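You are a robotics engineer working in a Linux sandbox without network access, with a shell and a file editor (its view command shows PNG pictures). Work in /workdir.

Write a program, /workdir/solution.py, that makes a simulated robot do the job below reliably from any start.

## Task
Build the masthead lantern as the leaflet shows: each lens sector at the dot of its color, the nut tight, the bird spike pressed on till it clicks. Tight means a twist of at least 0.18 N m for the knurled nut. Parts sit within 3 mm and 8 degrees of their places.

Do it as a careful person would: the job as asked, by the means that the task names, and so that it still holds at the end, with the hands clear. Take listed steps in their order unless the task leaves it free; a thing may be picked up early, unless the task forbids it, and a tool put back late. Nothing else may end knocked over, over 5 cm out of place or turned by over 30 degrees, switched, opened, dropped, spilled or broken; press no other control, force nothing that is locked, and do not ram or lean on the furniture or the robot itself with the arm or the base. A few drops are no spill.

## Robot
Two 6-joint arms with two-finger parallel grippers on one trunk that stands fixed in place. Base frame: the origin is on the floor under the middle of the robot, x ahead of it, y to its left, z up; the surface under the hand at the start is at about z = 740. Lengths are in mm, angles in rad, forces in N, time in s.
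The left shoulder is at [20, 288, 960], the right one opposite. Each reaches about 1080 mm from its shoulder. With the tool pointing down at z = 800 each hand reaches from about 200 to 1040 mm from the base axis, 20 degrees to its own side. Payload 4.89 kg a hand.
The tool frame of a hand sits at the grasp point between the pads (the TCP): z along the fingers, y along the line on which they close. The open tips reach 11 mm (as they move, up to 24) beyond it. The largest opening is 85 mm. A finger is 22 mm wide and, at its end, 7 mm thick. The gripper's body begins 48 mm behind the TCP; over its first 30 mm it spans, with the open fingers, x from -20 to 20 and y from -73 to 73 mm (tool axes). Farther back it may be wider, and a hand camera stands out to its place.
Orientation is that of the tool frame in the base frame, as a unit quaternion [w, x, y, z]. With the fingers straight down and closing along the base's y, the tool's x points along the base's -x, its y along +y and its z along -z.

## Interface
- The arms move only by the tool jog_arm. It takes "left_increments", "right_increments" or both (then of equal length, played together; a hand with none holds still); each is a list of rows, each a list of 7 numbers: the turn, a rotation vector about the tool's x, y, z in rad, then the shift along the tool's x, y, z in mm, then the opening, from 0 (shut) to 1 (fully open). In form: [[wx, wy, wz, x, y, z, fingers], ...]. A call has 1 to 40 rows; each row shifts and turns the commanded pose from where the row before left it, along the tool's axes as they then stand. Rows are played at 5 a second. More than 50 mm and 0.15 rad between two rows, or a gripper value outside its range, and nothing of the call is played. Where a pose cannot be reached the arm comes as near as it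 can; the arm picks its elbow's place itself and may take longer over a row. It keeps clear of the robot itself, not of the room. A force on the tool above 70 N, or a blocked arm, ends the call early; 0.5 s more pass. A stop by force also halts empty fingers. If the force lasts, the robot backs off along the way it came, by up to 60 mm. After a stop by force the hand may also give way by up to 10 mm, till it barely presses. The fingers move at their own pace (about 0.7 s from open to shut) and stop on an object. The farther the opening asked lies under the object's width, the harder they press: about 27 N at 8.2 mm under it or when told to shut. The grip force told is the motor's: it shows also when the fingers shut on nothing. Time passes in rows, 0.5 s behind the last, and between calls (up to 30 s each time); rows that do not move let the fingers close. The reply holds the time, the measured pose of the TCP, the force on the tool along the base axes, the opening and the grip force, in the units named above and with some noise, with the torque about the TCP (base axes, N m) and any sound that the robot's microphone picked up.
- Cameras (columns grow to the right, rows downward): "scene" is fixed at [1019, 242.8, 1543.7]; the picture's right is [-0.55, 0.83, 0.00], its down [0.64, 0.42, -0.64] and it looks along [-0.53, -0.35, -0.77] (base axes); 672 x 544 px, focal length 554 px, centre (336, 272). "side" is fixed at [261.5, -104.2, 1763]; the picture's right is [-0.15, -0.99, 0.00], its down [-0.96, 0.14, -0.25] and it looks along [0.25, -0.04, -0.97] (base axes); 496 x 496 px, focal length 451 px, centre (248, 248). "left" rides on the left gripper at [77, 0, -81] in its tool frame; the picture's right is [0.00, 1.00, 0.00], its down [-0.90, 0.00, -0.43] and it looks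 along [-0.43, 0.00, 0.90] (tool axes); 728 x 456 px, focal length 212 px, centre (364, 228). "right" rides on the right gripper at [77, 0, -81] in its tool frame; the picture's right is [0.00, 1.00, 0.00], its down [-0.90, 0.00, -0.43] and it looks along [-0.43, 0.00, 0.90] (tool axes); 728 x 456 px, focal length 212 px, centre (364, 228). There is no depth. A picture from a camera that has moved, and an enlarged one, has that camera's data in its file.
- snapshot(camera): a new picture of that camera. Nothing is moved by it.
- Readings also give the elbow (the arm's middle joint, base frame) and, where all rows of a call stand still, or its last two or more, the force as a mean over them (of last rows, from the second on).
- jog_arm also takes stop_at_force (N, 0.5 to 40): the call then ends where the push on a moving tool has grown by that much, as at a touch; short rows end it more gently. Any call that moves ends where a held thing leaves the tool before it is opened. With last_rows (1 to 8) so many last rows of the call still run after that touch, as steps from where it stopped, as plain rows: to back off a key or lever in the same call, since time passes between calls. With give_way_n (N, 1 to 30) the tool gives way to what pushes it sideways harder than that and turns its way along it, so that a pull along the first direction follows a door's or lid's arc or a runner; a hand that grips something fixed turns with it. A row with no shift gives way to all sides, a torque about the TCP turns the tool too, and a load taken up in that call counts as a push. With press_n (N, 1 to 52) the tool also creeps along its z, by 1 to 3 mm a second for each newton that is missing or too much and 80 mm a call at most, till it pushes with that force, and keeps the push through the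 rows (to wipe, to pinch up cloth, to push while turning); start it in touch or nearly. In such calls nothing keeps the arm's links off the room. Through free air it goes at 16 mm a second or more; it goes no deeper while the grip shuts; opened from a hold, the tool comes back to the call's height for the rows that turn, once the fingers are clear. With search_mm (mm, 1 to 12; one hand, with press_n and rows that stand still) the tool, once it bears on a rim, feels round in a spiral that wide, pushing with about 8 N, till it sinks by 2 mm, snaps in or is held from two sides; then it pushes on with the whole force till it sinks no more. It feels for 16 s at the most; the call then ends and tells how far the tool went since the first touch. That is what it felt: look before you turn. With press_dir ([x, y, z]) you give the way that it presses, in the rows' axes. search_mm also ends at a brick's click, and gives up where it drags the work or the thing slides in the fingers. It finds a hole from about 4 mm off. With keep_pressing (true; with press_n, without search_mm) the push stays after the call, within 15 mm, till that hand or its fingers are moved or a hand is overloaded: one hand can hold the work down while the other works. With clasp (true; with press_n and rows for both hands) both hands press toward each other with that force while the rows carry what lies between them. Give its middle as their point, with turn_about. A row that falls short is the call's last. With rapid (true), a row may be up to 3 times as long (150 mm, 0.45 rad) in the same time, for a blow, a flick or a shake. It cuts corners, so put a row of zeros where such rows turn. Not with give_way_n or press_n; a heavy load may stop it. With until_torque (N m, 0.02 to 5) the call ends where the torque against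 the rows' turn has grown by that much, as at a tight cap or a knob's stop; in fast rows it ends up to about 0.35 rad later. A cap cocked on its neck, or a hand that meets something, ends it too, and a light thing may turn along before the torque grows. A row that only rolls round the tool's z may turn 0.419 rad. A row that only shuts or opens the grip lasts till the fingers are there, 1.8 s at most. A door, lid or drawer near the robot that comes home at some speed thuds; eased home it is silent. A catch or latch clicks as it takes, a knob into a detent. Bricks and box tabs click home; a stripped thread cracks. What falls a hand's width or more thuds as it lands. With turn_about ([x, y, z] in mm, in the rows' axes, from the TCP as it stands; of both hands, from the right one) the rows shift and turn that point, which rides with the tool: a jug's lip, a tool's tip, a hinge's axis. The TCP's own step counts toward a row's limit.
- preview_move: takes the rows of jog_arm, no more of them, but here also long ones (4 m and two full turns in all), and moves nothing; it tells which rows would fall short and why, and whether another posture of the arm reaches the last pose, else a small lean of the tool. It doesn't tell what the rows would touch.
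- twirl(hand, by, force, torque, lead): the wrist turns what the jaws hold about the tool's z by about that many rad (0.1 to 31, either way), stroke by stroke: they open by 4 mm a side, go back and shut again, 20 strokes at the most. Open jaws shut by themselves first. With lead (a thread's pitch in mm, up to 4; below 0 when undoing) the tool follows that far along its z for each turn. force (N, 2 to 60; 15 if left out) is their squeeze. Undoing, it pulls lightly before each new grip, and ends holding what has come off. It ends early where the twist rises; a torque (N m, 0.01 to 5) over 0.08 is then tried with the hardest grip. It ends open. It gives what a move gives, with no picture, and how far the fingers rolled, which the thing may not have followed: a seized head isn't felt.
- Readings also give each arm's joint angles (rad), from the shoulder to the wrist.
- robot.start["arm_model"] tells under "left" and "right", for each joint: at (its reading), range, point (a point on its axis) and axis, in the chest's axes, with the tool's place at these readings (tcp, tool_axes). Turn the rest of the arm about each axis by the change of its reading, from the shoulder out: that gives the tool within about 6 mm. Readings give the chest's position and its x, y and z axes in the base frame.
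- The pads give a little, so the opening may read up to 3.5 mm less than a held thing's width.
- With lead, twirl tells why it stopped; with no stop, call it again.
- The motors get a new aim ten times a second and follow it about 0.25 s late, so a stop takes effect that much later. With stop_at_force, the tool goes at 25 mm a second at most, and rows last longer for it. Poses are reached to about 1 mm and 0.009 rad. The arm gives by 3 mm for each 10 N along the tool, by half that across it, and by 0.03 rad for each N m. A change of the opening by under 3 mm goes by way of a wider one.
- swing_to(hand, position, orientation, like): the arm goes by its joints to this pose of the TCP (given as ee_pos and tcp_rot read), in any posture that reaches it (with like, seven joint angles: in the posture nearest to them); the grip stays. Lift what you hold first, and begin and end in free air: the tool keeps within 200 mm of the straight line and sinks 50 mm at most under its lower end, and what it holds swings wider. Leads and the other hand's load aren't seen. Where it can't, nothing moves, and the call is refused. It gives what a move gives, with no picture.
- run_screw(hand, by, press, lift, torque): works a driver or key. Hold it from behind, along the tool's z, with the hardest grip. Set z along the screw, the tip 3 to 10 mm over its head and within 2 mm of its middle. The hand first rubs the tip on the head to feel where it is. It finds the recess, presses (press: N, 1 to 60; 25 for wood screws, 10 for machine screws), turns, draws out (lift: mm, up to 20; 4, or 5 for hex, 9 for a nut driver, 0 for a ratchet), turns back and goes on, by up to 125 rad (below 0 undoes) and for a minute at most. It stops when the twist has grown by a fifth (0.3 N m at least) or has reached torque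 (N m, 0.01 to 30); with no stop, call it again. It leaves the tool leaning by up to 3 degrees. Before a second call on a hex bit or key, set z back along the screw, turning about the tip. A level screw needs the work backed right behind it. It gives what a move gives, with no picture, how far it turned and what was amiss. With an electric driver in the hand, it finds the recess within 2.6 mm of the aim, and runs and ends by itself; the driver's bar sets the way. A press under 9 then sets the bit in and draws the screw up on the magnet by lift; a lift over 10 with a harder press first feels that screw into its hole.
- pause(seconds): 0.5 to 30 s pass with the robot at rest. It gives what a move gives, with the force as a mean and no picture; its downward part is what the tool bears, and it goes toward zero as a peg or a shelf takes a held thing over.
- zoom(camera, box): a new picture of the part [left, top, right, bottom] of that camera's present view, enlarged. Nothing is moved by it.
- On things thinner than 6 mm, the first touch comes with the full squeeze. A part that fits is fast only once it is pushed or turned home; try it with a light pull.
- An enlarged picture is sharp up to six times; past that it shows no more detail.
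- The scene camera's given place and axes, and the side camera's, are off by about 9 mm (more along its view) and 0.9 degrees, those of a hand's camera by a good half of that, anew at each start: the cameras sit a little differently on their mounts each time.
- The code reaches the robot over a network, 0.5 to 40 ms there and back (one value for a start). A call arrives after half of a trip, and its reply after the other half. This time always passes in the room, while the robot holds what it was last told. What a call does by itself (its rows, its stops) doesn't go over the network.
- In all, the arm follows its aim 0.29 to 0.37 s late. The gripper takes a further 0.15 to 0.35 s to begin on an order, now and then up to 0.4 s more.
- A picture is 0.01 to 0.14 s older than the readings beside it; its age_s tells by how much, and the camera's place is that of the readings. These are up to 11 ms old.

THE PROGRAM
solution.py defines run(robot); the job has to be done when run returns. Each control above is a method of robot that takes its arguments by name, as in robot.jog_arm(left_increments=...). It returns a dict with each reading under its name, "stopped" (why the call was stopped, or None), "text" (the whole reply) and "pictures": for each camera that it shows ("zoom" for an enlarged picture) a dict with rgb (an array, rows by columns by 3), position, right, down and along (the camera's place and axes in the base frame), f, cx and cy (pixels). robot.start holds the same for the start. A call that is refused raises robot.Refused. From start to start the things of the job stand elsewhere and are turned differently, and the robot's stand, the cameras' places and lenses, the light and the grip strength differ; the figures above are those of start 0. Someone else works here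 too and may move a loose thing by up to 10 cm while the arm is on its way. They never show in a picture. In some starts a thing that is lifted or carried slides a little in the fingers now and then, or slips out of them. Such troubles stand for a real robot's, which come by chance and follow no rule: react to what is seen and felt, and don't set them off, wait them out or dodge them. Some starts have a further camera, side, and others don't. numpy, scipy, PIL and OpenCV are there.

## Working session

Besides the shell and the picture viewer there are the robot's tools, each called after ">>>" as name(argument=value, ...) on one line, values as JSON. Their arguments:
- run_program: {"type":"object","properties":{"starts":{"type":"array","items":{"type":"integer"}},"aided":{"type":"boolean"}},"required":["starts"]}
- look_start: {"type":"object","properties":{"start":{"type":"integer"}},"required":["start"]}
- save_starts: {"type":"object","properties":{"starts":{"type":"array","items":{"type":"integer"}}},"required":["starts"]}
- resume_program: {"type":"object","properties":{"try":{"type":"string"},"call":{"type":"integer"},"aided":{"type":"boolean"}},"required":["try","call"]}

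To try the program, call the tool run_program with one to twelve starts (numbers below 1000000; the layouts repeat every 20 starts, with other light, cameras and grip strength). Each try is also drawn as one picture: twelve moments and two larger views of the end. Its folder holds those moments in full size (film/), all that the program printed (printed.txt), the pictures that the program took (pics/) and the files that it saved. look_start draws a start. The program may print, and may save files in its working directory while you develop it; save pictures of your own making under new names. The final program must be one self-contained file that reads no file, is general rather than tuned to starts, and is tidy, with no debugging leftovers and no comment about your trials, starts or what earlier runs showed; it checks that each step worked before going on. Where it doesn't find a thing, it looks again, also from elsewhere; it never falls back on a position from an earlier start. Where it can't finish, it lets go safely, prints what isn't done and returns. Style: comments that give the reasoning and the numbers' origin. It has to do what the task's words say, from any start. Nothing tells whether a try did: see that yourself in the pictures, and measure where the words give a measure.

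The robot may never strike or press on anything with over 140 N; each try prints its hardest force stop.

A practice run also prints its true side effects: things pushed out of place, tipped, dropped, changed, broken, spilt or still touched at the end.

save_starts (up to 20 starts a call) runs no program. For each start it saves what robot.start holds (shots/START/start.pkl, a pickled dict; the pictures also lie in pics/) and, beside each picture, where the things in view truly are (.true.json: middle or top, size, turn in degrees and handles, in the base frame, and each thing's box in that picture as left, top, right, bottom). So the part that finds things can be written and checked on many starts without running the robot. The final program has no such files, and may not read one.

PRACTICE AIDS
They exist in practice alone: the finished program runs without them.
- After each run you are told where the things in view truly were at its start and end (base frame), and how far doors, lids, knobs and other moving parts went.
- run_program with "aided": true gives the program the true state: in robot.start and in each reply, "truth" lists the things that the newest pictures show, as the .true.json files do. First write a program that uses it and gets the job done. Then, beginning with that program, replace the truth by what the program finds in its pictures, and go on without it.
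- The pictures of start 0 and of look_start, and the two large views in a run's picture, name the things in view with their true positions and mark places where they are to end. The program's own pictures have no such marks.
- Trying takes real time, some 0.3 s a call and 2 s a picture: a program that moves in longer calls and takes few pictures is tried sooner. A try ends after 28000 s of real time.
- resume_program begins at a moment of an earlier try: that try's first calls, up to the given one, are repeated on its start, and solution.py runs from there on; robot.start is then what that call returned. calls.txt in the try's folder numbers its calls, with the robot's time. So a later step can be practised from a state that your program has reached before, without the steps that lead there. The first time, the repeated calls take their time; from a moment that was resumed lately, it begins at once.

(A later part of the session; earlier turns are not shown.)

```bash
cd /workdir/dev; wc -l geometry.py motion.py vision.py job.py devwrap.py; cat build.py; cat edit.py; ls /workdir
```

```text
   87 geometry.py
  202 motion.py
  426 vision.py
  903 job.py
   72 devwrap.py
 1690 total
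import sys,re
d='/workdir/dev/'
s='\n\n'.join(re.sub(r'^from (geometry|motion|vision) import \*\n+','',open(d+f).read(),flags=re.M) for f in('geometry.py','motion.py','vision.py','job.py'))
if 'final' not in sys.argv: s+=open(d+'devwrap.py').read()+''.join(open(d+f).read() for f in sys.argv[1:])
open('/workdir/solution.py','w').write(s);compile(s,'s','exec');print(len(s.split('\n')),'lines')
def sub(f,*pairs):
    s=open(f).read()
    for a,b in pairs:
        assert s.count(a)==1,(s.count(a),a)
        s=s.replace(a,b)
    open(f,'w').write(s)
def cut(f,a,b,new):
    s=open(f).read();assert s.count(a)==1,a;i=s.index(a);j=s.index(b,i);open(f,'w').write(s[:i]+new+s[j:])
dev
pics
runs
shots
solution.py
start0
v
```

```bash
cd /workdir/dev; sed -n 1,420p job.py
```

```text
from vision import *

# ---------------------------------------------------------------------------------------------------------------------
# The table and what is on it
# ---------------------------------------------------------------------------------------------------------------------

# The leaflet's steps: name, kind, and the height of the part's underside over the table in the finished lantern.
STEPS = [("driver module", "driver", 10), ("lower lamp core", "core", 32), ("red sector", "red", 16),
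         ("green sector", "green", 16), ("white sector", "white", 16), ("middle deck", "deck", 55),
         ("upper lamp core", "core", 74), ("anchor light lens", "anchor", 69), ("hood", "hood", 97),
         ("knurled nut", "nut", 111), ("bird spike", "spike", 125)]
# Heights of the base's centre rod, of the three posts between the sectors, and of the collar round their groove.
ROD_TOP, POST_TOP, COLLAR_TOP = 134, 59, 22
# This clears any part however it lies: the largest is 58 mm across.
CARRYING_HEIGHT = 62
# How high up a part the fingertips end. As low as can be, for a safe hold, but the tips must clear what the part is
# set upon. A sector is held by its two edges, so the tips come down on the posts when its foot is just in the groove.
TIP_HEIGHT = dict(driver=10, core=10, deck=2.5, anchor=16, hood=2.5, nut=2, spike=3, red=39.5, green=39.5, white=39.5)
# Turn and lean (degrees) of the hand, and where the base then lies in the tool frame: near and far, left and right,
# so that a shift of the camera can be told from a turn.
CALIBRATION_POSES = [(0, 0, (0, 0, 400)), (0, 0, (0, 100, 190)), (90, -25, (0, 0, 190)), (90, 20, (0, 0, 190)),
                     (90, 0, (100, 0, 82)), (0, 0, (0, 0, 170)), (-90, 0, (100, 0, 82)), (-90, 20, (0, 0, 190)),
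                     (-90, -25, (0, 0, 190)), (-90, 0, (0, 0, 400)), (0, 0, (0, -100, 190))]


@dataclass(eq=False)
class Part:
    name: str
    kind: str
    seat: float
    pose: Pose = None           # None while it is lost
    near: np.ndarray = None     # where to look for it first when it is lost
    seated: bool = False
    tries: int = 0

    def __post_init__(self):
        self.shape = SHAPES[self.kind]
        self.sector = self.kind in DOTS
        self.edge = 24.5 * np.cos(self.shape.half) * self.sector    # x of the line between a sector's two edges
        self.place = Pose(UP * self.seat, spin(UP * DOTS.get(self.kind, 0)))

    @property
    def middle(self):
        return self.pose.out(self.shape.middle)

    def width(self, hold):
        """Between the pads, when the part has the pose `hold` in the tool frame."""
        return np.ptp(self.shape.hull @ hold.axes[1])

    def tilt(self, pose):
        """From upright. A sector lying on its edges counts as upside down: it too takes two moves to stand up."""
        rise = pose.axes[2, 2] if self.kind in ONE_WAY_UP else abs(pose.axes[2, 2])
        if self.sector and rise < 0.5 and pose.axes[2, 0] > 0.5:
            return np.pi
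        return np.arccos(np.clip(rise, -1, 1))


class Bench:
    """What is on the table, as the hand cameras see it, and how to move the hands clear of it."""

    def __init__(self, robot):
        self.arms = [Arm(robot, "left"), Arm(robot, "right")]
        self.arm = self.arms[1]                 # the one at work; the other is parked
        self.parts = [Part(*step) for step in STEPS]
        self.table_z, self.base = 740.0, None   # the height given for the table, till it is measured
        self.leaflet, self.free_spots, self.not_table = np.zeros((0, 4)), np.zeros((0, 3)), np.zeros((0, 3))
        self.held = self.hold = None            # the part in the fingers, and its pose in the tool frame

    def in_turn(self):
        return sorted(self.arms, key=lambda arm: arm is not self.arm)

    def loose_things(self, but=None):
        """Upright cylinders (x, y, radius, top) around the leaflet and the parts on the table."""
        found = [self.leaflet]
        for part in self.parts:
            if part.pose and not part.seated and part is not but and part is not self.held:
                hull = part.pose.out(part.shape.hull)
                found.append([(*part.middle[:2], apart(hull, part.middle).max(), hull[:, 2].max())])
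        return np.vstack(found)

    def obstacles(self, but=None, shy=0):
        """The same with flange, body and rod of the lantern as far as it is built, made wider by `shy`. The rod
        counts as 15 mm in radius, or it could pass between the points of the hand's hull."""
        top = max([POST_TOP] + [part.seat + part.shape.height for part in self.parts if part.seated])
        steps = (46, 6), (32, min(top, 111)), (15, max(top, ROD_TOP))
        return np.vstack([self.loose_things(but)] + [(*self.base.pos[:2], radius + shy, self.table_z + height)
                                                     for radius, height in steps if self.base])

    @staticmethod
    def gaps(points, obstacles):
        """How far each point is beside each obstacle, and how far above it."""
        near = obstacles[apart(obstacles, points[0]) < 400]
        return apart(points[:, None], near) - near[:, 2], points[:, 2:] - near[:, 3]

    def room(self, arm, tool, opening, obstacles):
        """The least distance from the hand to anything on the table, up to 15 mm; -inf if it meets the table."""
        points = arm.hull(tool, opening)
        if points[:, 2].min() < self.table_z + 0.4:
            return -np.inf
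        return np.maximum(*self.gaps(points, obstacles)).min(initial=15)

    def clear_of_things(self, tool):
        """The pose within reach, and raised till the hand is in free air."""
        tool = self.arm.within_reach(tool)
        while self.room(self.arm, tool, self.arm.opening, self.obstacles(shy=10)) < 15:
            tool = self.arm.within_reach(tool.shifted(15 * UP))
        return tool

    def route(self, arm, goal):
        """Corners of a way that is only as high as the things under it ask, so that a part that slips doesn't fall
        far. The lantern is shunned by 40 mm in case it has been moved."""
        way = [arm.aim] + [arm.within_reach(pose) for pose in arm.between(arm.aim, goal, 30)[:-1]] + [goal]
        obstacles, heights = self.obstacles(shy=40), []
        for tool in way:
            points = arm.hull(tool, arm.opening)
            if self.held:
                points = np.vstack([points, (tool @ self.hold).out(self.held.shape.hull[::5])])
            beside, above = self.gaps(points, obstacles)
            heights.append(tool.pos[2] + max(self.table_z + CARRYING_HEIGHT - points[:, 2].min(),
                                             12 - above[beside < 25].min(initial=1e3)))
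        heights[0], heights[-1] = max(heights[0], arm.aim.pos[2]), max(heights[-1], goal.pos[2])
        index = np.arange(len(way))     # the arm cuts corners, so it climbs a step early and by ramps
        heights = (heights - 25 * np.maximum(abs(index - index[:, None]) - 1, 0)).max(1)
        return [tool.shifted(UP * (z - tool.pos[2])) for tool, z in zip(way, heights)] + [goal]

    def travel(self, goal, arm=None):
        arm = arm or self.arm
        for _ in range(2):
            arrived = arm.move(*self.route(arm, goal), step=45)
            self.check_grip()
            if arrived:
                return
            if arm.overloaded:
                break
        raise Blocked(f"the {arm.side} arm cannot get to {goal.pos.round()}")

    def presses_on(self, width):
        """Whether the fingers press on a thing about this wide; the pads give up to 3.5 mm."""
        return self.arm.squeeze > 2 and -6 < self.arm.width - width < 4

    def check_grip(self):
        if self.held and not self.presses_on(self.held.width(self.hold)):
            raise Dropped

    def go_and_look(self, tool):
        """A picture from where the arm has got to serves as well, should it fall short."""
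        with suppress(Blocked):
            self.travel(tool)

    def park(self, arm):
        spot = Pose([660, 520 * arm.sign, self.table_z + 530], tool_axes(0))    # well above the other arm's work
        if norm(arm.tool.pos - spot.pos) > 10:
            self.travel(spot, arm)

    def use(self, arm):
        self.park(self.arms[arm is self.arms[0]])
        self.arm = arm

    def view(self, point, reach):
        return View(self.arm.picture(point, reach), self.arm.mount, self.arm.table_tint)

    def look_from_above(self, point, height):
        self.go_and_look(self.arm.within_reach(Pose([point[0] + 20, point[1], self.table_z + height], tool_axes(0))))
        return self.arm.picture(np.array([*point[:2], self.table_z]), 170)

    def survey(self, shift=0):
        """Overlapping pictures of all the table within reach, each arm on its own side, from over the leaflet's top.
        Most of what they show is table, which tells each camera's colour cast."""
        views = []
        for arm in self.in_turn():
            self.use(arm)
            tiles = [(x, 150) for x in (290, 510, 730)] + [(x, 430) for x in (730, 510, 290)]
            pictures = [self.look_from_above((x + shift, (y + shift) * arm.sign), 370) for x, y in tiles]
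            tints = np.vstack([log_colour(picture["rgb"][::6, ::6]).reshape(-1, 3) @ TINT.T for picture in pictures])
            arm.table_tint = np.median(tints, axis=0)
            arm.table_tint = np.median(tints[bare(tints - arm.table_tint)], axis=0)
            views += [(arm, View(picture, arm.mount, arm.table_tint)) for picture in pictures]
        return views

    def map_table(self, views):
        """On a 10 mm grid: large patches that no view shows as table are the floor or the leaflet. The leaflet
        stands beyond the parts, leans back by 30 degrees (1.7 mm up for each mm) and is 200 deep and 265 high."""
        cells = np.stack(np.meshgrid(np.arange(150, 1000, 10), np.arange(-700, 701, 10), indexing="ij"), -1)
        cells = np.dstack([cells, np.full(cells.shape[:2], self.table_z)])
        covered = np.ones(cells.shape[:2], np.uint8)
        for view in views:
            pixels = view.project(cells)
            covered &= ~(view.shows(pixels) & bare(sample(view.tint, pixels)))
        for part in self.parts:
            if part.pose:
                covered &= apart(cells, part.middle) > part.shape.radius + 12
        covered = cv2.morphologyEx(cv2.medianBlur(covered, 3), cv2.MORPH_OPEN, np.ones((3, 3)))
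        _, labels, stats, _ = cv2.connectedComponentsWithStats(covered)
        covered &= stats[labels, cv2.CC_STAT_AREA] > 200
        ahead = covered * (cells[..., 0] > 500) * (np.abs(cells[..., 1]) < 550)
        behind = 10 * np.cumsum(ahead, axis=0)
        rim = ahead > cv2.erode(ahead, np.ones((3, 3)))
        some = (ahead > 0) & (behind < 200) & (rim | (behind % 20 == 10) & (cells[..., 1] % 20 == 0))
        self.leaflet = np.c_[cells[some][:, :2], np.where(rim, 8, 12)[some],
                             self.table_z + np.minimum(10 + 1.7 * behind[some], 265)]
        self.free_spots = cells[::3, ::3][cv2.dilate(covered, np.ones((15, 15)))[::3, ::3] == 0]
        self.not_table = cells[covered > 0]

    def identify(self, views):
        """Share the sightings of upright parts out among the steps, the clearest first. A white sector looks like
        a piece of the anchor lens, so it comes last."""
        sightings = [(share - (kind == "white"), kind, pose) for view in views for kind in {p.kind for p in self.parts}
                     for share, pose in detect(view, kind, self.table_z) if share > 0.42]
        for _, kind, pose in sorted(sightings, key=lambda sighting: -sighting[0]):
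            part = next((p for p in self.parts if p.kind == kind and p.pose is None), None)
            if part and self.vacant(pose.out(part.shape.middle), part):
                part.pose = pose

    def others(self, part):
        return [other for other in self.parts if other.pose and other is not part and not other.seated]

    def vacant(self, spot, part):
        """Whether the part's middle can be there: not on the lantern, another part, the leaflet or the floor."""
        return (apart(spot, self.base.pos) > 36
                and all(apart(spot, other.middle) > other.shape.radius * (1 - 0.5 * other.sector) + 3
                        for other in self.others(part))
                and (apart(self.not_table, spot) < 15).sum() < 6)

    def sightings(self, view, part, fallen=True):
        known = [other.pose.out(other.shape.hull) for other in self.others(part)]
        known += [self.base.out(SHAPES["base"].hull), self.leaflet[self.leaflet[:, 3] > self.table_z + 40][:, [0, 1, 3]]]
        return detect(view, part.kind, self.table_z, fallen, lambda spot: self.vacant(spot, part), known)

    def grounded(self, pose):
        return pose.shifted(UP * (self.table_z - pose.pos[2]))

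    def explore(self):
        """Find the base, calibrate both cameras on it, and then read the same pictures again for the parts."""
        for shift in (0, 70, -50):
            views = self.survey(shift)
            found = list(filter(None, (detect_base(view, self.table_z) for _, view in views)))
            if found:
                break
        else:
            raise Trouble("the lantern base is nowhere to be seen")
        self.base = self.grounded(max(found, key=lambda hit: hit[0])[1])
        self.map_table([view for _, view in views])
        for arm in self.in_turn():
            self.calibrate(arm)
        for arm, view in views:
            view.remount(arm.mount)
        self.identify([view for _, view in views])
        self.map_table([view for _, view in views])

    def calibrate(self, arm):
        """Find how the camera really sits on the hand from the base's three dots, seen from all round."""
        self.use(arm)
        for _ in range(3):
            seen = []
            for turn, lean, offset in CALIBRATION_POSES:
                axes = tool_axes(arm.facing(self.base.pos) + deg(turn), deg(lean))
                tool = self.clear_of_things(Pose(self.base.pos - axes @ offset, axes))
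                if not (arm.reaches(tool) and arm.can_visit([tool])):
                    continue
                self.travel(tool)
                view, before = self.view(self.base.pos, 80), self.base
                found = detect_base(view, self.table_z, lambda spot: apart(spot, before.pos) < 30)
                if found:
                    seen.append((view, found[1]))
                else:
                    self.search_base()
                    if apart(self.base.pos, before.pos) > 25:   # it was moved, so the views so far don't count
                        seen = []
            mount, base, misfit = adjust(seen) if seen else (None, None, np.inf)
            if misfit < 0.4:
                arm.mount, self.base, self.table_z = mount, base, base.pos[2]
                return
        raise Trouble(f"the {arm.side} camera cannot be calibrated")

    def wide_views(self, point):
        for shift in ((0, 0), (-110, 0), (0, 130), (110, 0), (0, -130)):
            yield View(self.look_from_above(point[:2] + shift, 290), self.arm.mount, self.arm.table_tint)

    def search_base(self):
        """A thing is moved by 100 mm at most."""
        for view in self.wide_views(self.base.pos):
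            found = detect_base(view, self.table_z, lambda spot: apart(spot, self.base.pos) < 200)
            if found:
                self.base = self.grounded(found[1])
                return
        raise Trouble("the lantern base is no longer to be seen")

    def recognise(self, part, middle, fallen=True):
        """The part's pose from a picture taken close to where its middle should be, or None."""
        view = self.view(middle, 55)
        found = self.sightings(view, part, fallen)[:3]
        if fallen and found and found[0][0] < 0.7:
            propped = [prop_up(view, part.kind, pose, self.table_z) for _, pose in found]
            found += [(share - 0.12, pose) for share, pose in propped]
        share, pose = max(found, key=lambda item: item[0], default=(0, None))
        return pose if share > 0.5 else None

    def look_closely(self, part, middle, yaw=None):
        """The same from straight above, with the TCP 90 mm over the part if there is room."""
        yaw = self.arm.facing(middle) if yaw is None else yaw
        self.go_and_look(self.clear_of_things(Pose(middle + 90 * UP, tool_axes(yaw))))
        return self.recognise(part, middle)

    def search_views(self, part):
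        """(arm, view, the support that is worth a close look at once): around where the part last was, then all over
        the table. None in place of a view ends a round, and then fainter sightings get their turn."""
        if part.near is not None:
            yield from ((self.arm, view, 0.55) for view in self.wide_views(part.near))
            yield self.arm, None, 0.35
        for shift in (70, -50):
            yield from ((arm, view, 0.65) for arm, view in self.survey(shift))
            yield self.arm, None, 0.35

    def search(self, part):
        part.pose, pending, refuted = None, [], []
        for arm, view, enough in self.search_views(part):
            if view:
                pending += [(share, arm, pose.out(part.shape.middle)) for share, pose in self.sightings(view, part)]
                pending.sort(key=lambda sighting: -sighting[0])
            fresh = (sighting for sighting in pending if all(apart(sighting[2], spot) > 25 for spot in refuted))
            for share, arm, middle in islice(fresh, 3):
                if share > enough:
                    self.use(arm)
                    part.pose = self.look_closely(part, middle)
                    if part.pose:
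                        return
                    refuted.append(middle)
        raise Trouble(f"the {part.name} is nowhere to be seen")

    def track_base(self, perhaps=None):
        """Measure the base anew with what is built on it, and `perhaps` one more part. Returns the view, or None if
        the base isn't where it was."""
        view, fits = self.view(self.base.pos + 20 * UP, 85), []
        for extra in {None, perhaps}:
            stack = Stack([(SHAPES["base"], Pose(0 * UP)), (ROD, Pose(10 * UP))]
                          + [(p.shape, p.place) for p in self.parts if (p.seated or p is extra) and not p.sector])
            pose, _ = best_of(view, stack, [self.base], 8, 1)
            pose, _ = fit(view, stack, turn_to_dots(view, pose, deg(40))[0], freedom(2, 2, yaw=0.05))
            fits.append(fit(view, stack, pose, freedom(0.3, 0.3), (2, 1.5)))
        pose, share = max(fits, key=lambda found: found[1])
        pose, _ = fit(view, DOT_SHAPE, pose, freedom(0.7, 0.7, yaw=0.03), (3, 2, 1.5))
        if share < 0.35 or turn_to_dots(view, pose, deg(4))[1] < 0.3:
            return None
        self.base = pose
        return view

    def inspect_base(self, turn=None, perhaps=None):
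        """Look at the lantern from above with the empty hand, as it stands or at this turn from straight ahead."""
        for _ in range(3):
            yaw, lean = yaw_and_lean(self.arm.aim.axes)
            if turn is not None:
                yaw, lean = self.arm.facing(self.base.pos) + turn, 0
            self.arm.opening = 85
            self.go_and_look(self.arm.within_reach(Pose(self.base.pos + 205 * UP, tool_axes(yaw, lean))))
            view = self.track_base(perhaps)
            if view:
                return view
            self.search_base()
        raise Trouble("the lantern base cannot be measured")


# ---------------------------------------------------------------------------------------------------------------------
# Picking up and putting down
# ---------------------------------------------------------------------------------------------------------------------

# What a grip is for: to carry the part into the lantern, to stand it up, or to shift it to a handier place.
MOUNT, RAISE, SHIFT = "mount", "raise", "shift"
# A sector held by its two edges shoots off like a pip if it slips under a hard squeeze. So the fingers are told only
# this much less than its width, which makes about 15 N.
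SECTOR_SQUEEZE = 4.5
# A sector is brought in from this far outside its seat, where it hangs over the table and not over the base.
SECTOR_ENTRY = 38


class Handler(Bench):
    def __init__(self, robot):
        super().__init__(robot)
        self.failed_grips = []

    def around(self, part, point, yaw, lean, past=0):
        """The hand with its fingertips `past` mm beyond this point of the part, but clear of the table."""
        axes = tool_axes(yaw, lean)
        tip = fingertip(part.width(Pose(0 * UP, axes.T @ part.pose.axes)))
        tool = Pose(part.pose.out(np.array(point)) - (tip - past) * axes[:, 2], axes)
        lowest = tool.pos[2] + tip * axes[2, 2] - 11 * abs(axes[2, 0])
        return tool.shifted(UP * max(0, self.table_z + 1 - lowest))

    def top_grips(self, arm, part):
        """(pose, handicap in mm of room) for an upright part. With a sector the hand leans clear of the rod."""
        ways = ([(part.pose.yaw + np.pi, deg(15), 0), (part.pose.yaw, deg(-15), 2)] if part.sector else
                [(arm.facing(part.pose.pos) + turn, 0, 2 * abs(turn)) for turn in deg(np.arange(-105, 106, 15))])
        for yaw, lean, handicap in ways:
            yield self.around(part, (part.edge, 0, TIP_HEIGHT[part.kind]), yaw, lean), handicap

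    def side_grips(self, arm, part):
        """The same for a part in any position: across it or by its two ends. A lean of about 40 degrees is best,
        as the hand can then tip the part a quarter turn and stay off the table."""
        pose, ways = part.pose, []
        axis, length = pose.axes[:, 2], 15 if part.kind == "spike" else part.shape.height   # the spike by its cap
        if abs(axis[2]) > 0.8:
            yaws = pose.yaw + deg(np.arange(0, 360, 180 if part.sector else 30))
        else:
            yaws = np.arctan2(axis[1], axis[0]) + np.array([0, np.pi])
            if part.kind != "spike":
                ways += product(yaws + np.pi / 2, [22 * part.sector], [0.5])
        ways += product(yaws, [part.edge], (0.5, 0.25, 0.75))
        for (yaw, across, share), lean in product(ways, deg(np.arange(-60, 61, 15))):
            # A sector that lies on its edges offers them only right at the table, to fingers that stand straight.
            poor = part.sector and part.tilt(pose) > 2 and across == part.edge
            if not (poor and lean):
                handicap = 3 * abs(abs(lean) - deg(40)) + 8 * abs(share - 0.5) + 20 * poor
                yield self.around(part, (across, 0, share * length), yaw, lean, past=9), handicap

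    def seats(self, arm, part, hold):
        """Where the part can be brought on the base: round parts may be turned any way."""
        seat = self.base @ part.place
        if part.sector:
            return [seat]
        ahead = arm.facing(seat.pos) - yaw_and_lean(hold.axes.T)[0]
        return [Pose(seat.pos, spin(UP * (ahead + turn))) for turn in deg([0, 30, -30, 60, -60, 90, -90])]
```

```bash
cd /workdir/dev; sed -n 420,903p job.py
```

```text
        return [Pose(seat.pos, spin(UP * (ahead + turn))) for turn in deg([0, 30, -30, 60, -60, 90, -90])]

    def parking_places(self, arm, part, hold, tool, errand):
        """Free places within both arms' reach. A part that is upside down is tipped past its side, so that it
        cannot fall back; one that is too flat to be set down with the hand aslant is let go a little higher."""
        obstacles = self.obstacles(but=part)
        free = (apart(self.free_spots[:, None], obstacles) - obstacles[:, 2]).min(1)
        score = np.minimum(free, 90) - 0.1 * apart(self.free_spots, np.array([500, 0, 0]))
        lean, tilt = yaw_and_lean(tool.axes)[1], part.tilt(tool @ hold)
        tips = deg([0] if errand == SHIFT else [90, -90] if tilt < 2.4 else [105, -105])
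        for spot, turn, tip in product(self.free_spots[np.argsort(-score)[:6]], deg([0, 40, -40, 80, -80]), tips):
            axes = tool_axes(turn, lean + tip) @ hold.axes
            if abs(lean + tip) < deg(70) and (errand == SHIFT or part.tilt(Pose(spot, axes)) < max(0.5, tilt - 1)):
                place = Pose(spot - [*(axes @ part.shape.middle)[:2], (part.shape.hull @ axes[2]).min()], axes)
                higher = self.table_z + 1.5 - arm.hull(place @ hold.inverse(), part.width(hold))[:, 2].min()
                if higher < 8:
                    yield place.shifted(UP * max(higher, 0))

    def destination(self, arm, part, hold, tool, errand):
        """The first place for the part, gripped like this, that the hand can get to, and from where to come in."""
        if errand == MOUNT:
            goals, obstacles = self.seats(arm, part, hold), self.leaflet
            entry = (self.base @ part.place).axes @ [SECTOR_ENTRY * part.sector, 0, ROD_TOP + 14 - part.seat]
        else:
            goals, obstacles = self.parking_places(arm, part, hold, tool, errand), self.obstacles(but=part)
            entry = CARRYING_HEIGHT * UP
        for goal in goals:
            way = [(goal @ hold.inverse()).shifted(by) for by in (0, entry * UP, entry * (1 - UP), entry)]
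            if all(arm.reaches(pose) and self.room(arm, pose, part.width(hold) + 16, obstacles) > 3 for pose in way):
                return goal, entry
        return None, entry

    def ranked(self, part, grips):
        """(arm, pose, opening), the roomiest first. Hull and obstacles are drawn wide, so they may overlap by 3 mm.
        In a tight spot the fingers open less; a grip that has failed goes to the back."""
        options, obstacles = [], self.obstacles(but=part)
        for arm in self.arms:
            for tool, handicap in grips(arm, part):
                if not (arm.reaches(tool) and arm.reaches(tool.shifted(60 * UP))):
                    continue
                handicap += 12 * sum(tool.gap_to(failed) < 25 for failed in self.failed_grips) - 4 * (arm is self.arm)
                for spare in (16, 9):
                    opening = part.width(tool.inverse() @ part.pose) + spare
                    room = self.room(arm, tool, opening, obstacles)
                    if room > -3:
                        options.append((room - handicap + spare, arm, tool, opening))
                        break
        return [option[1:] for option in sorted(options, key=lambda option: -option[0])]

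    def plan(self, part):
        """The best grip that leads somewhere, for the arm then at work: pose, opening, kind of grip and errand."""
        tilt = part.tilt(part.pose)
        stages = ([(self.top_grips, MOUNT)] * int(tilt < 0.06)
                  + [(self.top_grips, SHIFT) if tilt < 0.5 else (self.side_grips, RAISE), (self.side_grips, SHIFT)])
        for grips, errand in stages:
            for arm, tool, opening in self.ranked(part, grips)[:150]:
                hold = tool.inverse() @ part.pose
                goal, entry = self.destination(arm, part, hold, tool, errand)
                if goal:
                    self.use(arm)
                    there = goal @ hold.inverse()
                    if arm.can_visit([tool.shifted(60 * UP), tool, there.shifted(entry), there]):
                        return tool, opening, grips, errand
        return None

    def nudge(self, part):
        """Push a part that no grip fits 45 mm toward free table, with the back of the shut fingers (13 mm thick)."""
        obstacles, options = self.obstacles(but=part), []
        for arm, angle, side in product(self.arms, deg(np.arange(0, 360, 10)), (-np.pi / 2, np.pi / 2)):
            way = heading(angle)
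            behind = part.middle + way * (((part.pose.out(part.shape.hull) - part.middle) @ way).min() - 15)
            tool = Pose([*behind[:2], self.table_z + 2 + fingertip(0)], tool_axes(angle + side))
            poses = [tool.shifted(60 * UP), tool, tool.shifted(52 * way)]
            if all(arm.reaches(pose) and self.room(arm, pose, 0, obstacles) > -3 for pose in poses):
                goal = part.middle + 45 * way
                free = (apart(obstacles, goal) - obstacles[:, 2]).min(initial=apart(self.not_table, goal).min(initial=99))
                options.append((free + 3 * (arm is self.arm), arm, poses, goal))
        for _, arm, (above, tool, end), goal in sorted(options, key=lambda option: -option[0])[:12]:
            self.use(arm)
            if arm.can_visit([above, tool, end]):
                arm.opening = 0
                self.travel(above)
                if not arm.touch(tool.pos - above.pos, 5):
                    arm.touch(end.pos - tool.pos, 3)
                arm.back_off(60 * UP + 0.1 * (tool.pos - end.pos))
                arm.opening, part.near = 85, goal
                part.pose = self.look_closely(part, goal)
                return
        raise Trouble(f"the {part.name} lies where no hand can take it")

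    def fetch(self, part):
        """Take the part off the table, unless a look from close by shows that it lies otherwise than planned."""
        plan = self.plan(part)
        if not plan:
            return self.nudge(part)
        planned, opening, grips, errand = plan
        self.arm.opening, part.near = opening, part.middle
        try:
            if errand == MOUNT:
                self.travel(planned.shifted(60 * UP))
                part.pose = self.recognise(part, part.near, fallen=False)
            else:
                part.pose = self.look_closely(part, part.near, yaw_and_lean(planned.axes)[0])
            if not part.pose:
                return
            tool = min((tool for tool, _ in grips(self.arm, part)), key=planned.gap_to)
            if planned.gap_to(tool) > 15 or self.room(self.arm, tool, opening, self.obstacles(but=part)) < -4:
                return
            if errand != MOUNT:
                self.travel(tool.shifted(60 * UP))
            self.take(part, tool)
        except Blocked:
            pass
        if not self.held:
            self.failed_grips.append(planned)
        elif errand != MOUNT:
            self.put_down(errand)

    def take(self, part, tool):
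        """Come down around the part and shut the fingers; open them again if they meet something or miss it."""
        arm, opening = self.arm, self.arm.opening
        drop = max(4, part.pose.out(part.shape.hull)[:, 2].max() + 4 - arm.hull(tool, opening)[:, 2].min())
        if arm.settle(tool.shifted(drop * UP), 0 * UP):
            arm.touch(-drop * UP, 6)
        short = arm.tool.pos[2] - tool.pos[2]
        if short < 3:
            if arm.stopped or abs(short) > 0.6:
                arm.move(arm.aim.shifted(UP * (1 if arm.stopped else -0.8 * short)))
            width = part.width(arm.tool.inverse() @ part.pose)
            arm.grip(width - SECTOR_SQUEEZE if part.sector else 0)
            if self.presses_on(width):
                self.held = part
                return self.note_hold(arm.tool, part.pose)
        self.let_go(opening)

    def let_go(self, opening):
        self.held = None
        self.arm.grip(opening)
        self.arm.back_off(25 * UP)

    def note_hold(self, tool, pose):
        """Across the fingers the part is always in the middle, whatever the camera says."""
        self.hold = tool.inverse() @ pose
        across = self.hold.out(self.held.shape.hull)[:, 1]
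        self.hold.pos[1] -= (across.min() + across.max()) / 2

    def measure_hold(self):
        """How the part really sits between the fingers: it may have turned or slid on the way. A slide along the
        fingers looks much like one across them, so it has to fit clearly better to be believed."""
        self.check_grip()
        shape, turns, pose = self.held.shape, self.held.sector, self.arm.tool @ self.hold
        middle, fits = pose.out(shape.middle), []
        view = self.view(middle, 38)
        for slide in (0, 3, -3, -6, -9):
            poses = [pose.turned(UP * turn, middle).shifted(UP * slide)
                     for turn in deg(np.arange(-20, 21, 4) if turns else [0])]
            found, share = fit(view, shape, best_of(view, shape, poses, 4, 0.7)[0],
                               freedom(1, 1, 1.5 if slide else 0.2, 0.02, 0.1 * turns), (8, 5, 3, 2))
            fits.append((share - 0.15 * bool(slide), found))
        share, pose = max(fits, key=lambda found: found[0])
        if share > 0.45:
            self.note_hold(view.nominal @ self.arm.camera.inverse(), pose)

    def bottom(self):
        """Height of the held part's underside over the table."""
        return (self.arm.tool @ self.hold).pos[2] - self.table_z

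    def tool_for(self, goal):
        """The hand's pose that brings the held part there; a tilt too small to be sure of is left alone."""
        tool = goal @ self.hold.inverse()
        level = Pose(tool.pos, tool_axes(yaw_and_lean(tool.axes)[0], yaw_and_lean(self.arm.aim.axes)[1]))
        return level.shifted(goal.pos - level.out(self.hold.pos)) if level.angle_to(tool) < 0.03 else tool

    def put_down(self, errand):
        """Set the held part on a free spot, and look how it has come to rest."""
        arm, part = self.arm, self.held
        for errand in (errand, SHIFT):
            goal, entry = self.destination(arm, part, self.hold, arm.aim, errand)
            if goal:
                break
        else:
            raise Trouble(f"there is no room to put the {part.name} down")
        self.free_spots = self.free_spots[apart(self.free_spots, goal.pos) > 40]   # should it topple, try elsewhere
        self.travel((goal @ self.hold.inverse()).shifted(entry))
        arm.move(arm.aim.shifted(14 * UP - entry), step=20)
        arm.touch(-16 * UP, 3, 2)
        self.check_grip()
        part.near = (arm.tool @ self.hold).out(part.shape.middle)
        self.let_go(arm.width + 16)
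        part.pose = self.look_closely(part, part.near)


# ---------------------------------------------------------------------------------------------------------------------
# Building
# ---------------------------------------------------------------------------------------------------------------------

# The gripper's body is 48 mm behind the TCP, so with the rod between the fingers the TCP stays this high.
LOWEST_OVER_ROD = ROD_TOP - 48 + 4
# How far over its seat a part may be let go. The low ones slide the rest of the way; the nut rests on the start of
# the 6 mm of thread.
LET_GO_WITHIN = dict(driver=70, core=45, deck=30, anchor=7, hood=7, nut=8, spike=4)
# A part's worst corner may seem this far from its place: the leaflet's 3 mm and a little for the measuring.
SEATED_WITHIN = 3.5
# The twist asked of the nut: the task's 0.18 N m, and more than twice the 0.03 N m noise of the wrist's sensor.
TIGHT = 0.26


class Builder(Handler):
    def hover_over_base(self, part):
        """Carry the part to the lantern and measure both. Returns the seat, or None if that is out of reach."""
        for _ in range(4):
            seat, entry = self.destination(self.arm, part, self.hold, self.arm.aim, MOUNT)
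            if seat is None:
                return None
            self.travel(self.tool_for(seat).shifted(entry))
            before = self.base
            if self.track_base():
                self.measure_hold()
                return self.base @ before.inverse() @ seat
            self.search_base()
        raise Trouble("the lantern base cannot be measured")

    def thread_on_rod(self, part, seat):
        """True once the part is down the rod as far as the hand can follow it. It is pushed harder where it rubs
        on the way, but not where it stands on the rod's tip."""
        arm, tool = self.arm, self.tool_for(seat)
        arm.settle(tool.shifted(UP * (ROD_TOP + 4 - part.seat)), self.hold.pos)
        self.check_grip()
        lowest = max(self.table_z + LOWEST_OVER_ROD, tool.pos[2] - (3 if part.kind == "spike" else 1))
        for force in (6, 10, 14):
            stopped = arm.touch(UP * (lowest - arm.aim.pos[2]), force)
            self.check_grip()
            height = self.bottom() - part.seat
            if not stopped or height < (8 if part.kind == "nut" else 1) or force > 6 and self.bottom() > ROD_TOP - 3:
                break
        return height < LET_GO_WITHIN[part.kind]

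    def lower_into_groove(self, part, seat):
        """True once the sector's foot is in the groove, with the fingertips down on the posts. It comes down beside
        the base, passes 9 mm over the collar, and is drawn in against the posts, which lines it up."""
        arm, outward = self.arm, seat.axes[:, 0]
        arm.move(self.tool_for(seat).shifted(SECTOR_ENTRY * outward + 40 * UP), step=25)
        self.check_grip()
        stopped = arm.touch(-25 * UP, 5) or arm.touch((3 - SECTOR_ENTRY) * outward, 3)
        self.check_grip()
        if stopped:
            return False
        self.measure_hold()
        arm.move(self.tool_for(seat).shifted(8.5 * UP - 0.5 * outward), step=2)
        arm.touch(-12 * UP, 4, 1.5)
        self.check_grip()
        return self.bottom() < COLLAR_TOP

    def mount(self, part):
        seat = self.hover_over_base(part)
        askew = part.sector and abs(self.hold.axes[1, 0]) > np.sin(deg(12))    # it has turned, and is barely held
        if seat is None or askew:
            self.put_down(SHIFT)
        elif (self.lower_into_groove if part.sector else self.thread_on_rod)(part, seat):
            self.let_go(self.arm.width + 9)
            self.review(part)
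        else:
            self.lift_off()

    def lift_off(self):
        self.arm.move(self.arm.aim.shifted(UP * (ROD_TOP + 14 - self.bottom())), step=10)
        self.check_grip()

    def find_on_base(self, view, part):
        """The part's pose at its seat or, if it is one for the rod, anywhere above; None if it isn't there. Of a
        sector only the top rim counts, as the groove has the outline of its foot."""
        pose, shape = self.base @ part.place, part.shape
        if not part.sector:
            pose, _ = best_of(view, shape, [pose.shifted(z * UP) for z in range(ROD_TOP - part.seat)], 0, 1)
        pose, _ = fit(view, shape, pose, freedom(0.7, 0.7, 0.7, 0.04 if part.sector else 0.02, 0.04 * part.sector))
        points, pixels, along = view.trace(shape, pose)
        upper = pose.into(points)[:, 2] > 40 * part.sector - 1
        return pose if view.nearest(pixels[upper], along[upper], 1.5)[0].mean() > 0.43 else None

    def out_of_seat(self, part):
        """How far the part's worst corner is from where it belongs."""
        seat = self.base @ part.place
        return norm(part.pose.out(part.shape.hull) - seat.out(part.shape.hull), axis=1).max() if part.pose else np.inf

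    def check_seat(self, part, within=SEATED_WITHIN):
        """Look whether the part sits right, from other sides too if it doesn't seem to. A sector that isn't seen
        upright has most likely tipped outward, so it is tucked in before the next look."""
        part.near = self.base.pos
        for turn in (None, 1.2, -1.2):
            if part.sector and turn:
                self.tuck(part)
            part.pose = self.find_on_base(self.inspect_base(turn, None if part.sector else part), part)
            part.seated = self.out_of_seat(part) < within
            if part.seated:
                return
        if part.sector:
            part.pose = None

    def tuck(self, part):
        """Push a sector that has tipped outward back upright, 13 mm under its top, with the side of the shut fingers
        (11 mm from the TCP): from well outside the flange to 1 mm short of the sector's 26 mm radius."""
        seat = self.base @ part.place
        for arm in self.in_turn():
            yaw = min(seat.yaw, seat.yaw + np.pi, key=lambda yaw: abs(wrap(yaw - arm.facing(seat.pos))))
            tool = Pose(self.base.pos + 68 * seat.axes[:, 0] + UP * (47 + fingertip(0)), tool_axes(yaw))
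            if arm.reaches(tool):
                break
        else:
            return
        self.use(arm)
        arm.opening = 0
        self.travel(tool.shifted(25 * UP))
        if not arm.touch(-25 * UP, 5):
            arm.touch(-30 * seat.axes[:, 0], 4, 2)
            arm.move(tool, step=10)

    def review(self, part):
        """After a part was let go or has fallen over the base: see that it sits and that the sectors, which stand
        loose until the deck is on, still do. A part that hangs on the rod is taken off again."""
        self.check_seat(part, dict(nut=10, spike=6).get(part.kind, SEATED_WITHIN))  # these two are not yet home
        if not any(other.seated for other in self.parts if other.kind == "deck"):
            for other in self.parts:
                if other.sector and other.seated and other is not part:
                    self.check_seat(other)
        if part.pose and not part.seated:
            self.take_back(part)

    def take_back(self, part):
        arm = self.arm
        tool = min(self.top_grips(arm, part), key=lambda grip: grip[1])[0]
        tool = tool.shifted(UP * max(0, self.table_z + LOWEST_OVER_ROD - 2 - tool.pos[2]))
        arm.opening = 2 * part.shape.radius + 10
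        self.travel(tool.shifted(UP * (self.table_z + ROD_TOP + 14 - part.pose.pos[2])))
        self.take(part, tool)
        if self.held:
            self.lift_off()
        else:
            self.check_seat(part)
            if not part.seated:
                raise Trouble(f"the {part.name} is stuck on the rod")

    def advance(self, part):
        """Do the next thing that the part's state asks for."""
        part.tries += 1
        if part.tries > 30:
            raise Trouble(f"the {part.name} could not be put in place")
        if self.held and not self.presses_on(part.width(self.hold)):
            print(f"The {part.name} slipped from the fingers.")
            part.pose, part.near = None, self.arm.tool.pos
            self.let_go(part.width(self.hold) + 16)
            if apart(part.near, self.base.pos) < 60:
                self.review(part)
        elif self.held:
            self.mount(part)
        elif part.pose:
            self.fetch(part)
        else:
            self.search(part)

    def holding_poses(self):
        """Ways for a hand to press the flange down: leaning by 45 degrees, clear of the other hand, its fingers
        66 mm apart astride the 60 mm collar. Each with the pose that the hand comes in from."""
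        options, obstacles = [], self.loose_things()
        for (arm, other), yaw in product((self.arms, self.arms[::-1]), deg(np.arange(0, 360, 15))):
            axes = tool_axes(yaw, deg(45))
            tool = Pose(self.base.pos - 20 * heading(yaw) + 6 * UP - axes @ [11, 0, fingertip(66)], axes)
            back = tool.shifted(8 * UP - 110 * axes[:, 2])
            if arm.reaches(tool) and arm.reaches(back) and other.reaches(self.over_nut(other, 90)):
                room = min(self.room(arm, pose, 66, obstacles) for pose in (tool, back))
                if room > 3:
                    options.append((abs(wrap(yaw + arm.sign * deg(60))) - room / 10, arm, other, tool, back))
        return [option[1:] for option in sorted(options, key=lambda option: option[0])]

    def over_nut(self, arm, height):
        """The hand on the lantern's axis, its fingertips this far over the hood."""
        return Pose(self.base.pos + UP * (111 + height + fingertip(26)), tool_axes(arm.facing(self.base.pos)))

    def hold_base(self):
        """The base stands loose and would turn with the nut, so one hand presses it down; returns that hand.
        20 N at the flange holds about twice the twist asked."""
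        options = self.holding_poses()
        for _ in range(15):
            if not options:
                break
            holder, turner, tool, back = options.pop(0)
            before = self.base
            self.use(turner)
            self.inspect_base(0)
            if apart(self.base.pos, before.pos) < 10:
                if not holder.can_visit([back.shifted(60 * UP), back, tool]):
                    continue
                holder.opening = 66
                self.travel(back, holder)
                self.inspect_base(0)
            if apart(self.base.pos, before.pos) >= 10:
                options = self.holding_poses()
                continue
            tool, along = tool.shifted(self.base.pos - before.pos), tool.axes[:, 2]
            if holder.move(tool.shifted(8 * UP - 30 * along), step=20) and not holder.touch(30 * along, 6):
                holder.touch(-12 * UP, 4)
                holder.press_down(20)
                if holder.force[2] > 12 and norm(holder.tool.pos - tool.pos) < 6:
                    return holder
            self.release_base(holder)
        raise Trouble("no hand can hold the base while the nut is turned")

    def release_base(self, holder):
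        holder.back_off(12 * UP)
        holder.back_off(-100 * holder.aim.axes[:, 2])

    def tighten(self, nut):
        """Run the nut down its six turns of 1 mm, then try the twist once more to see that it holds. For the last
        half turn the grip is hard, or the pads might slide round the seated nut without the wrist feeling it."""
        holder, arm = self.hold_base(), self.arm
        self.track_base()
        turned, proofs = 0, 0
        arm.opening = 2 * nut.shape.radius + 12
        arm.move(self.over_nut(arm, 25), step=20)
        for _ in range(14):
            tool = self.over_nut(arm, 3.5 + max(0, 6 - turned / (2 * np.pi)))
            if norm(arm.tool.pos - tool.pos) > 1.5:
                arm.settle(Pose(tool.pos, tool_axes(yaw_and_lean(arm.tool.axes)[0])), 0 * UP)
            turned += arm.twirl(by=1 if proofs else 5.2, lead=1, torque=TIGHT, force=50 if proofs or turned > 35 else 15)
            proofs += "torque asked" in (arm.stopped or "")
            if proofs == 2:
                break
        self.let_go(2 * nut.shape.radius + 12)
        self.release_base(holder)
        self.park(holder)
        self.check_seat(nut)
        if proofs < 2 or not nut.seated:
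            raise Trouble("the nut does not get tight")

    def press_home(self, spike):
        """The spike mostly clicks as it is put on. If it hasn't, the fingertips press on the shoulder of its
        16 mm cap, on either side of the needle."""
        for force in (10, 16, 24):
            if any(arm.heard_snap for arm in self.arms):
                return
            self.inspect_base(0)
            self.arm.opening = 9
            above = self.base.pos + UP * (spike.seat + 16 + 12 + fingertip(9))
            self.arm.settle(Pose(above, tool_axes(self.arm.facing(above))), 0 * UP)
            self.arm.touch(-20 * UP, force, 2)
            self.arm.back_off(45 * UP)
        self.check_seat(spike, 1.5)
        if not spike.seated:
            raise Trouble("the bird spike does not click")

    def build(self):
        self.explore()
        for step, part in enumerate(self.parts):
            while undone := [earlier for earlier in self.parts[:step + 1] if not earlier.seated]:
                with suppress(Dropped):
                    self.advance(self.held or undone[0])
            if part.kind == "nut":
                self.tighten(part)
            if part.kind == "spike":
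                self.press_home(part)

    def withdraw(self):
        """Set down what is still held, and take both hands away."""
        mishaps = Trouble, Dropped, self.arm.robot.Refused
        with suppress(*mishaps):
            if self.held:
                self.put_down(SHIFT)
        with suppress(*mishaps):
            if self.held:
                self.arm.touch(-self.bottom() * UP, 3)
                self.let_go(self.arm.width + 16)
        for arm in self.in_turn():
            with suppress(*mishaps):
                self.park(arm)


def run(robot):
    builder = Builder(robot)
    try:
        builder.build()
        print("The lantern is built, the nut is tight and the bird spike is on.")
    except Exception as reason:     # whatever went wrong, the hands have to come clear
        print(f"Stopped: {reason}.")
        print("Not in place:", ", ".join(part.name for part in builder.parts if not part.seated) or "nothing")
    builder.withdraw()
```

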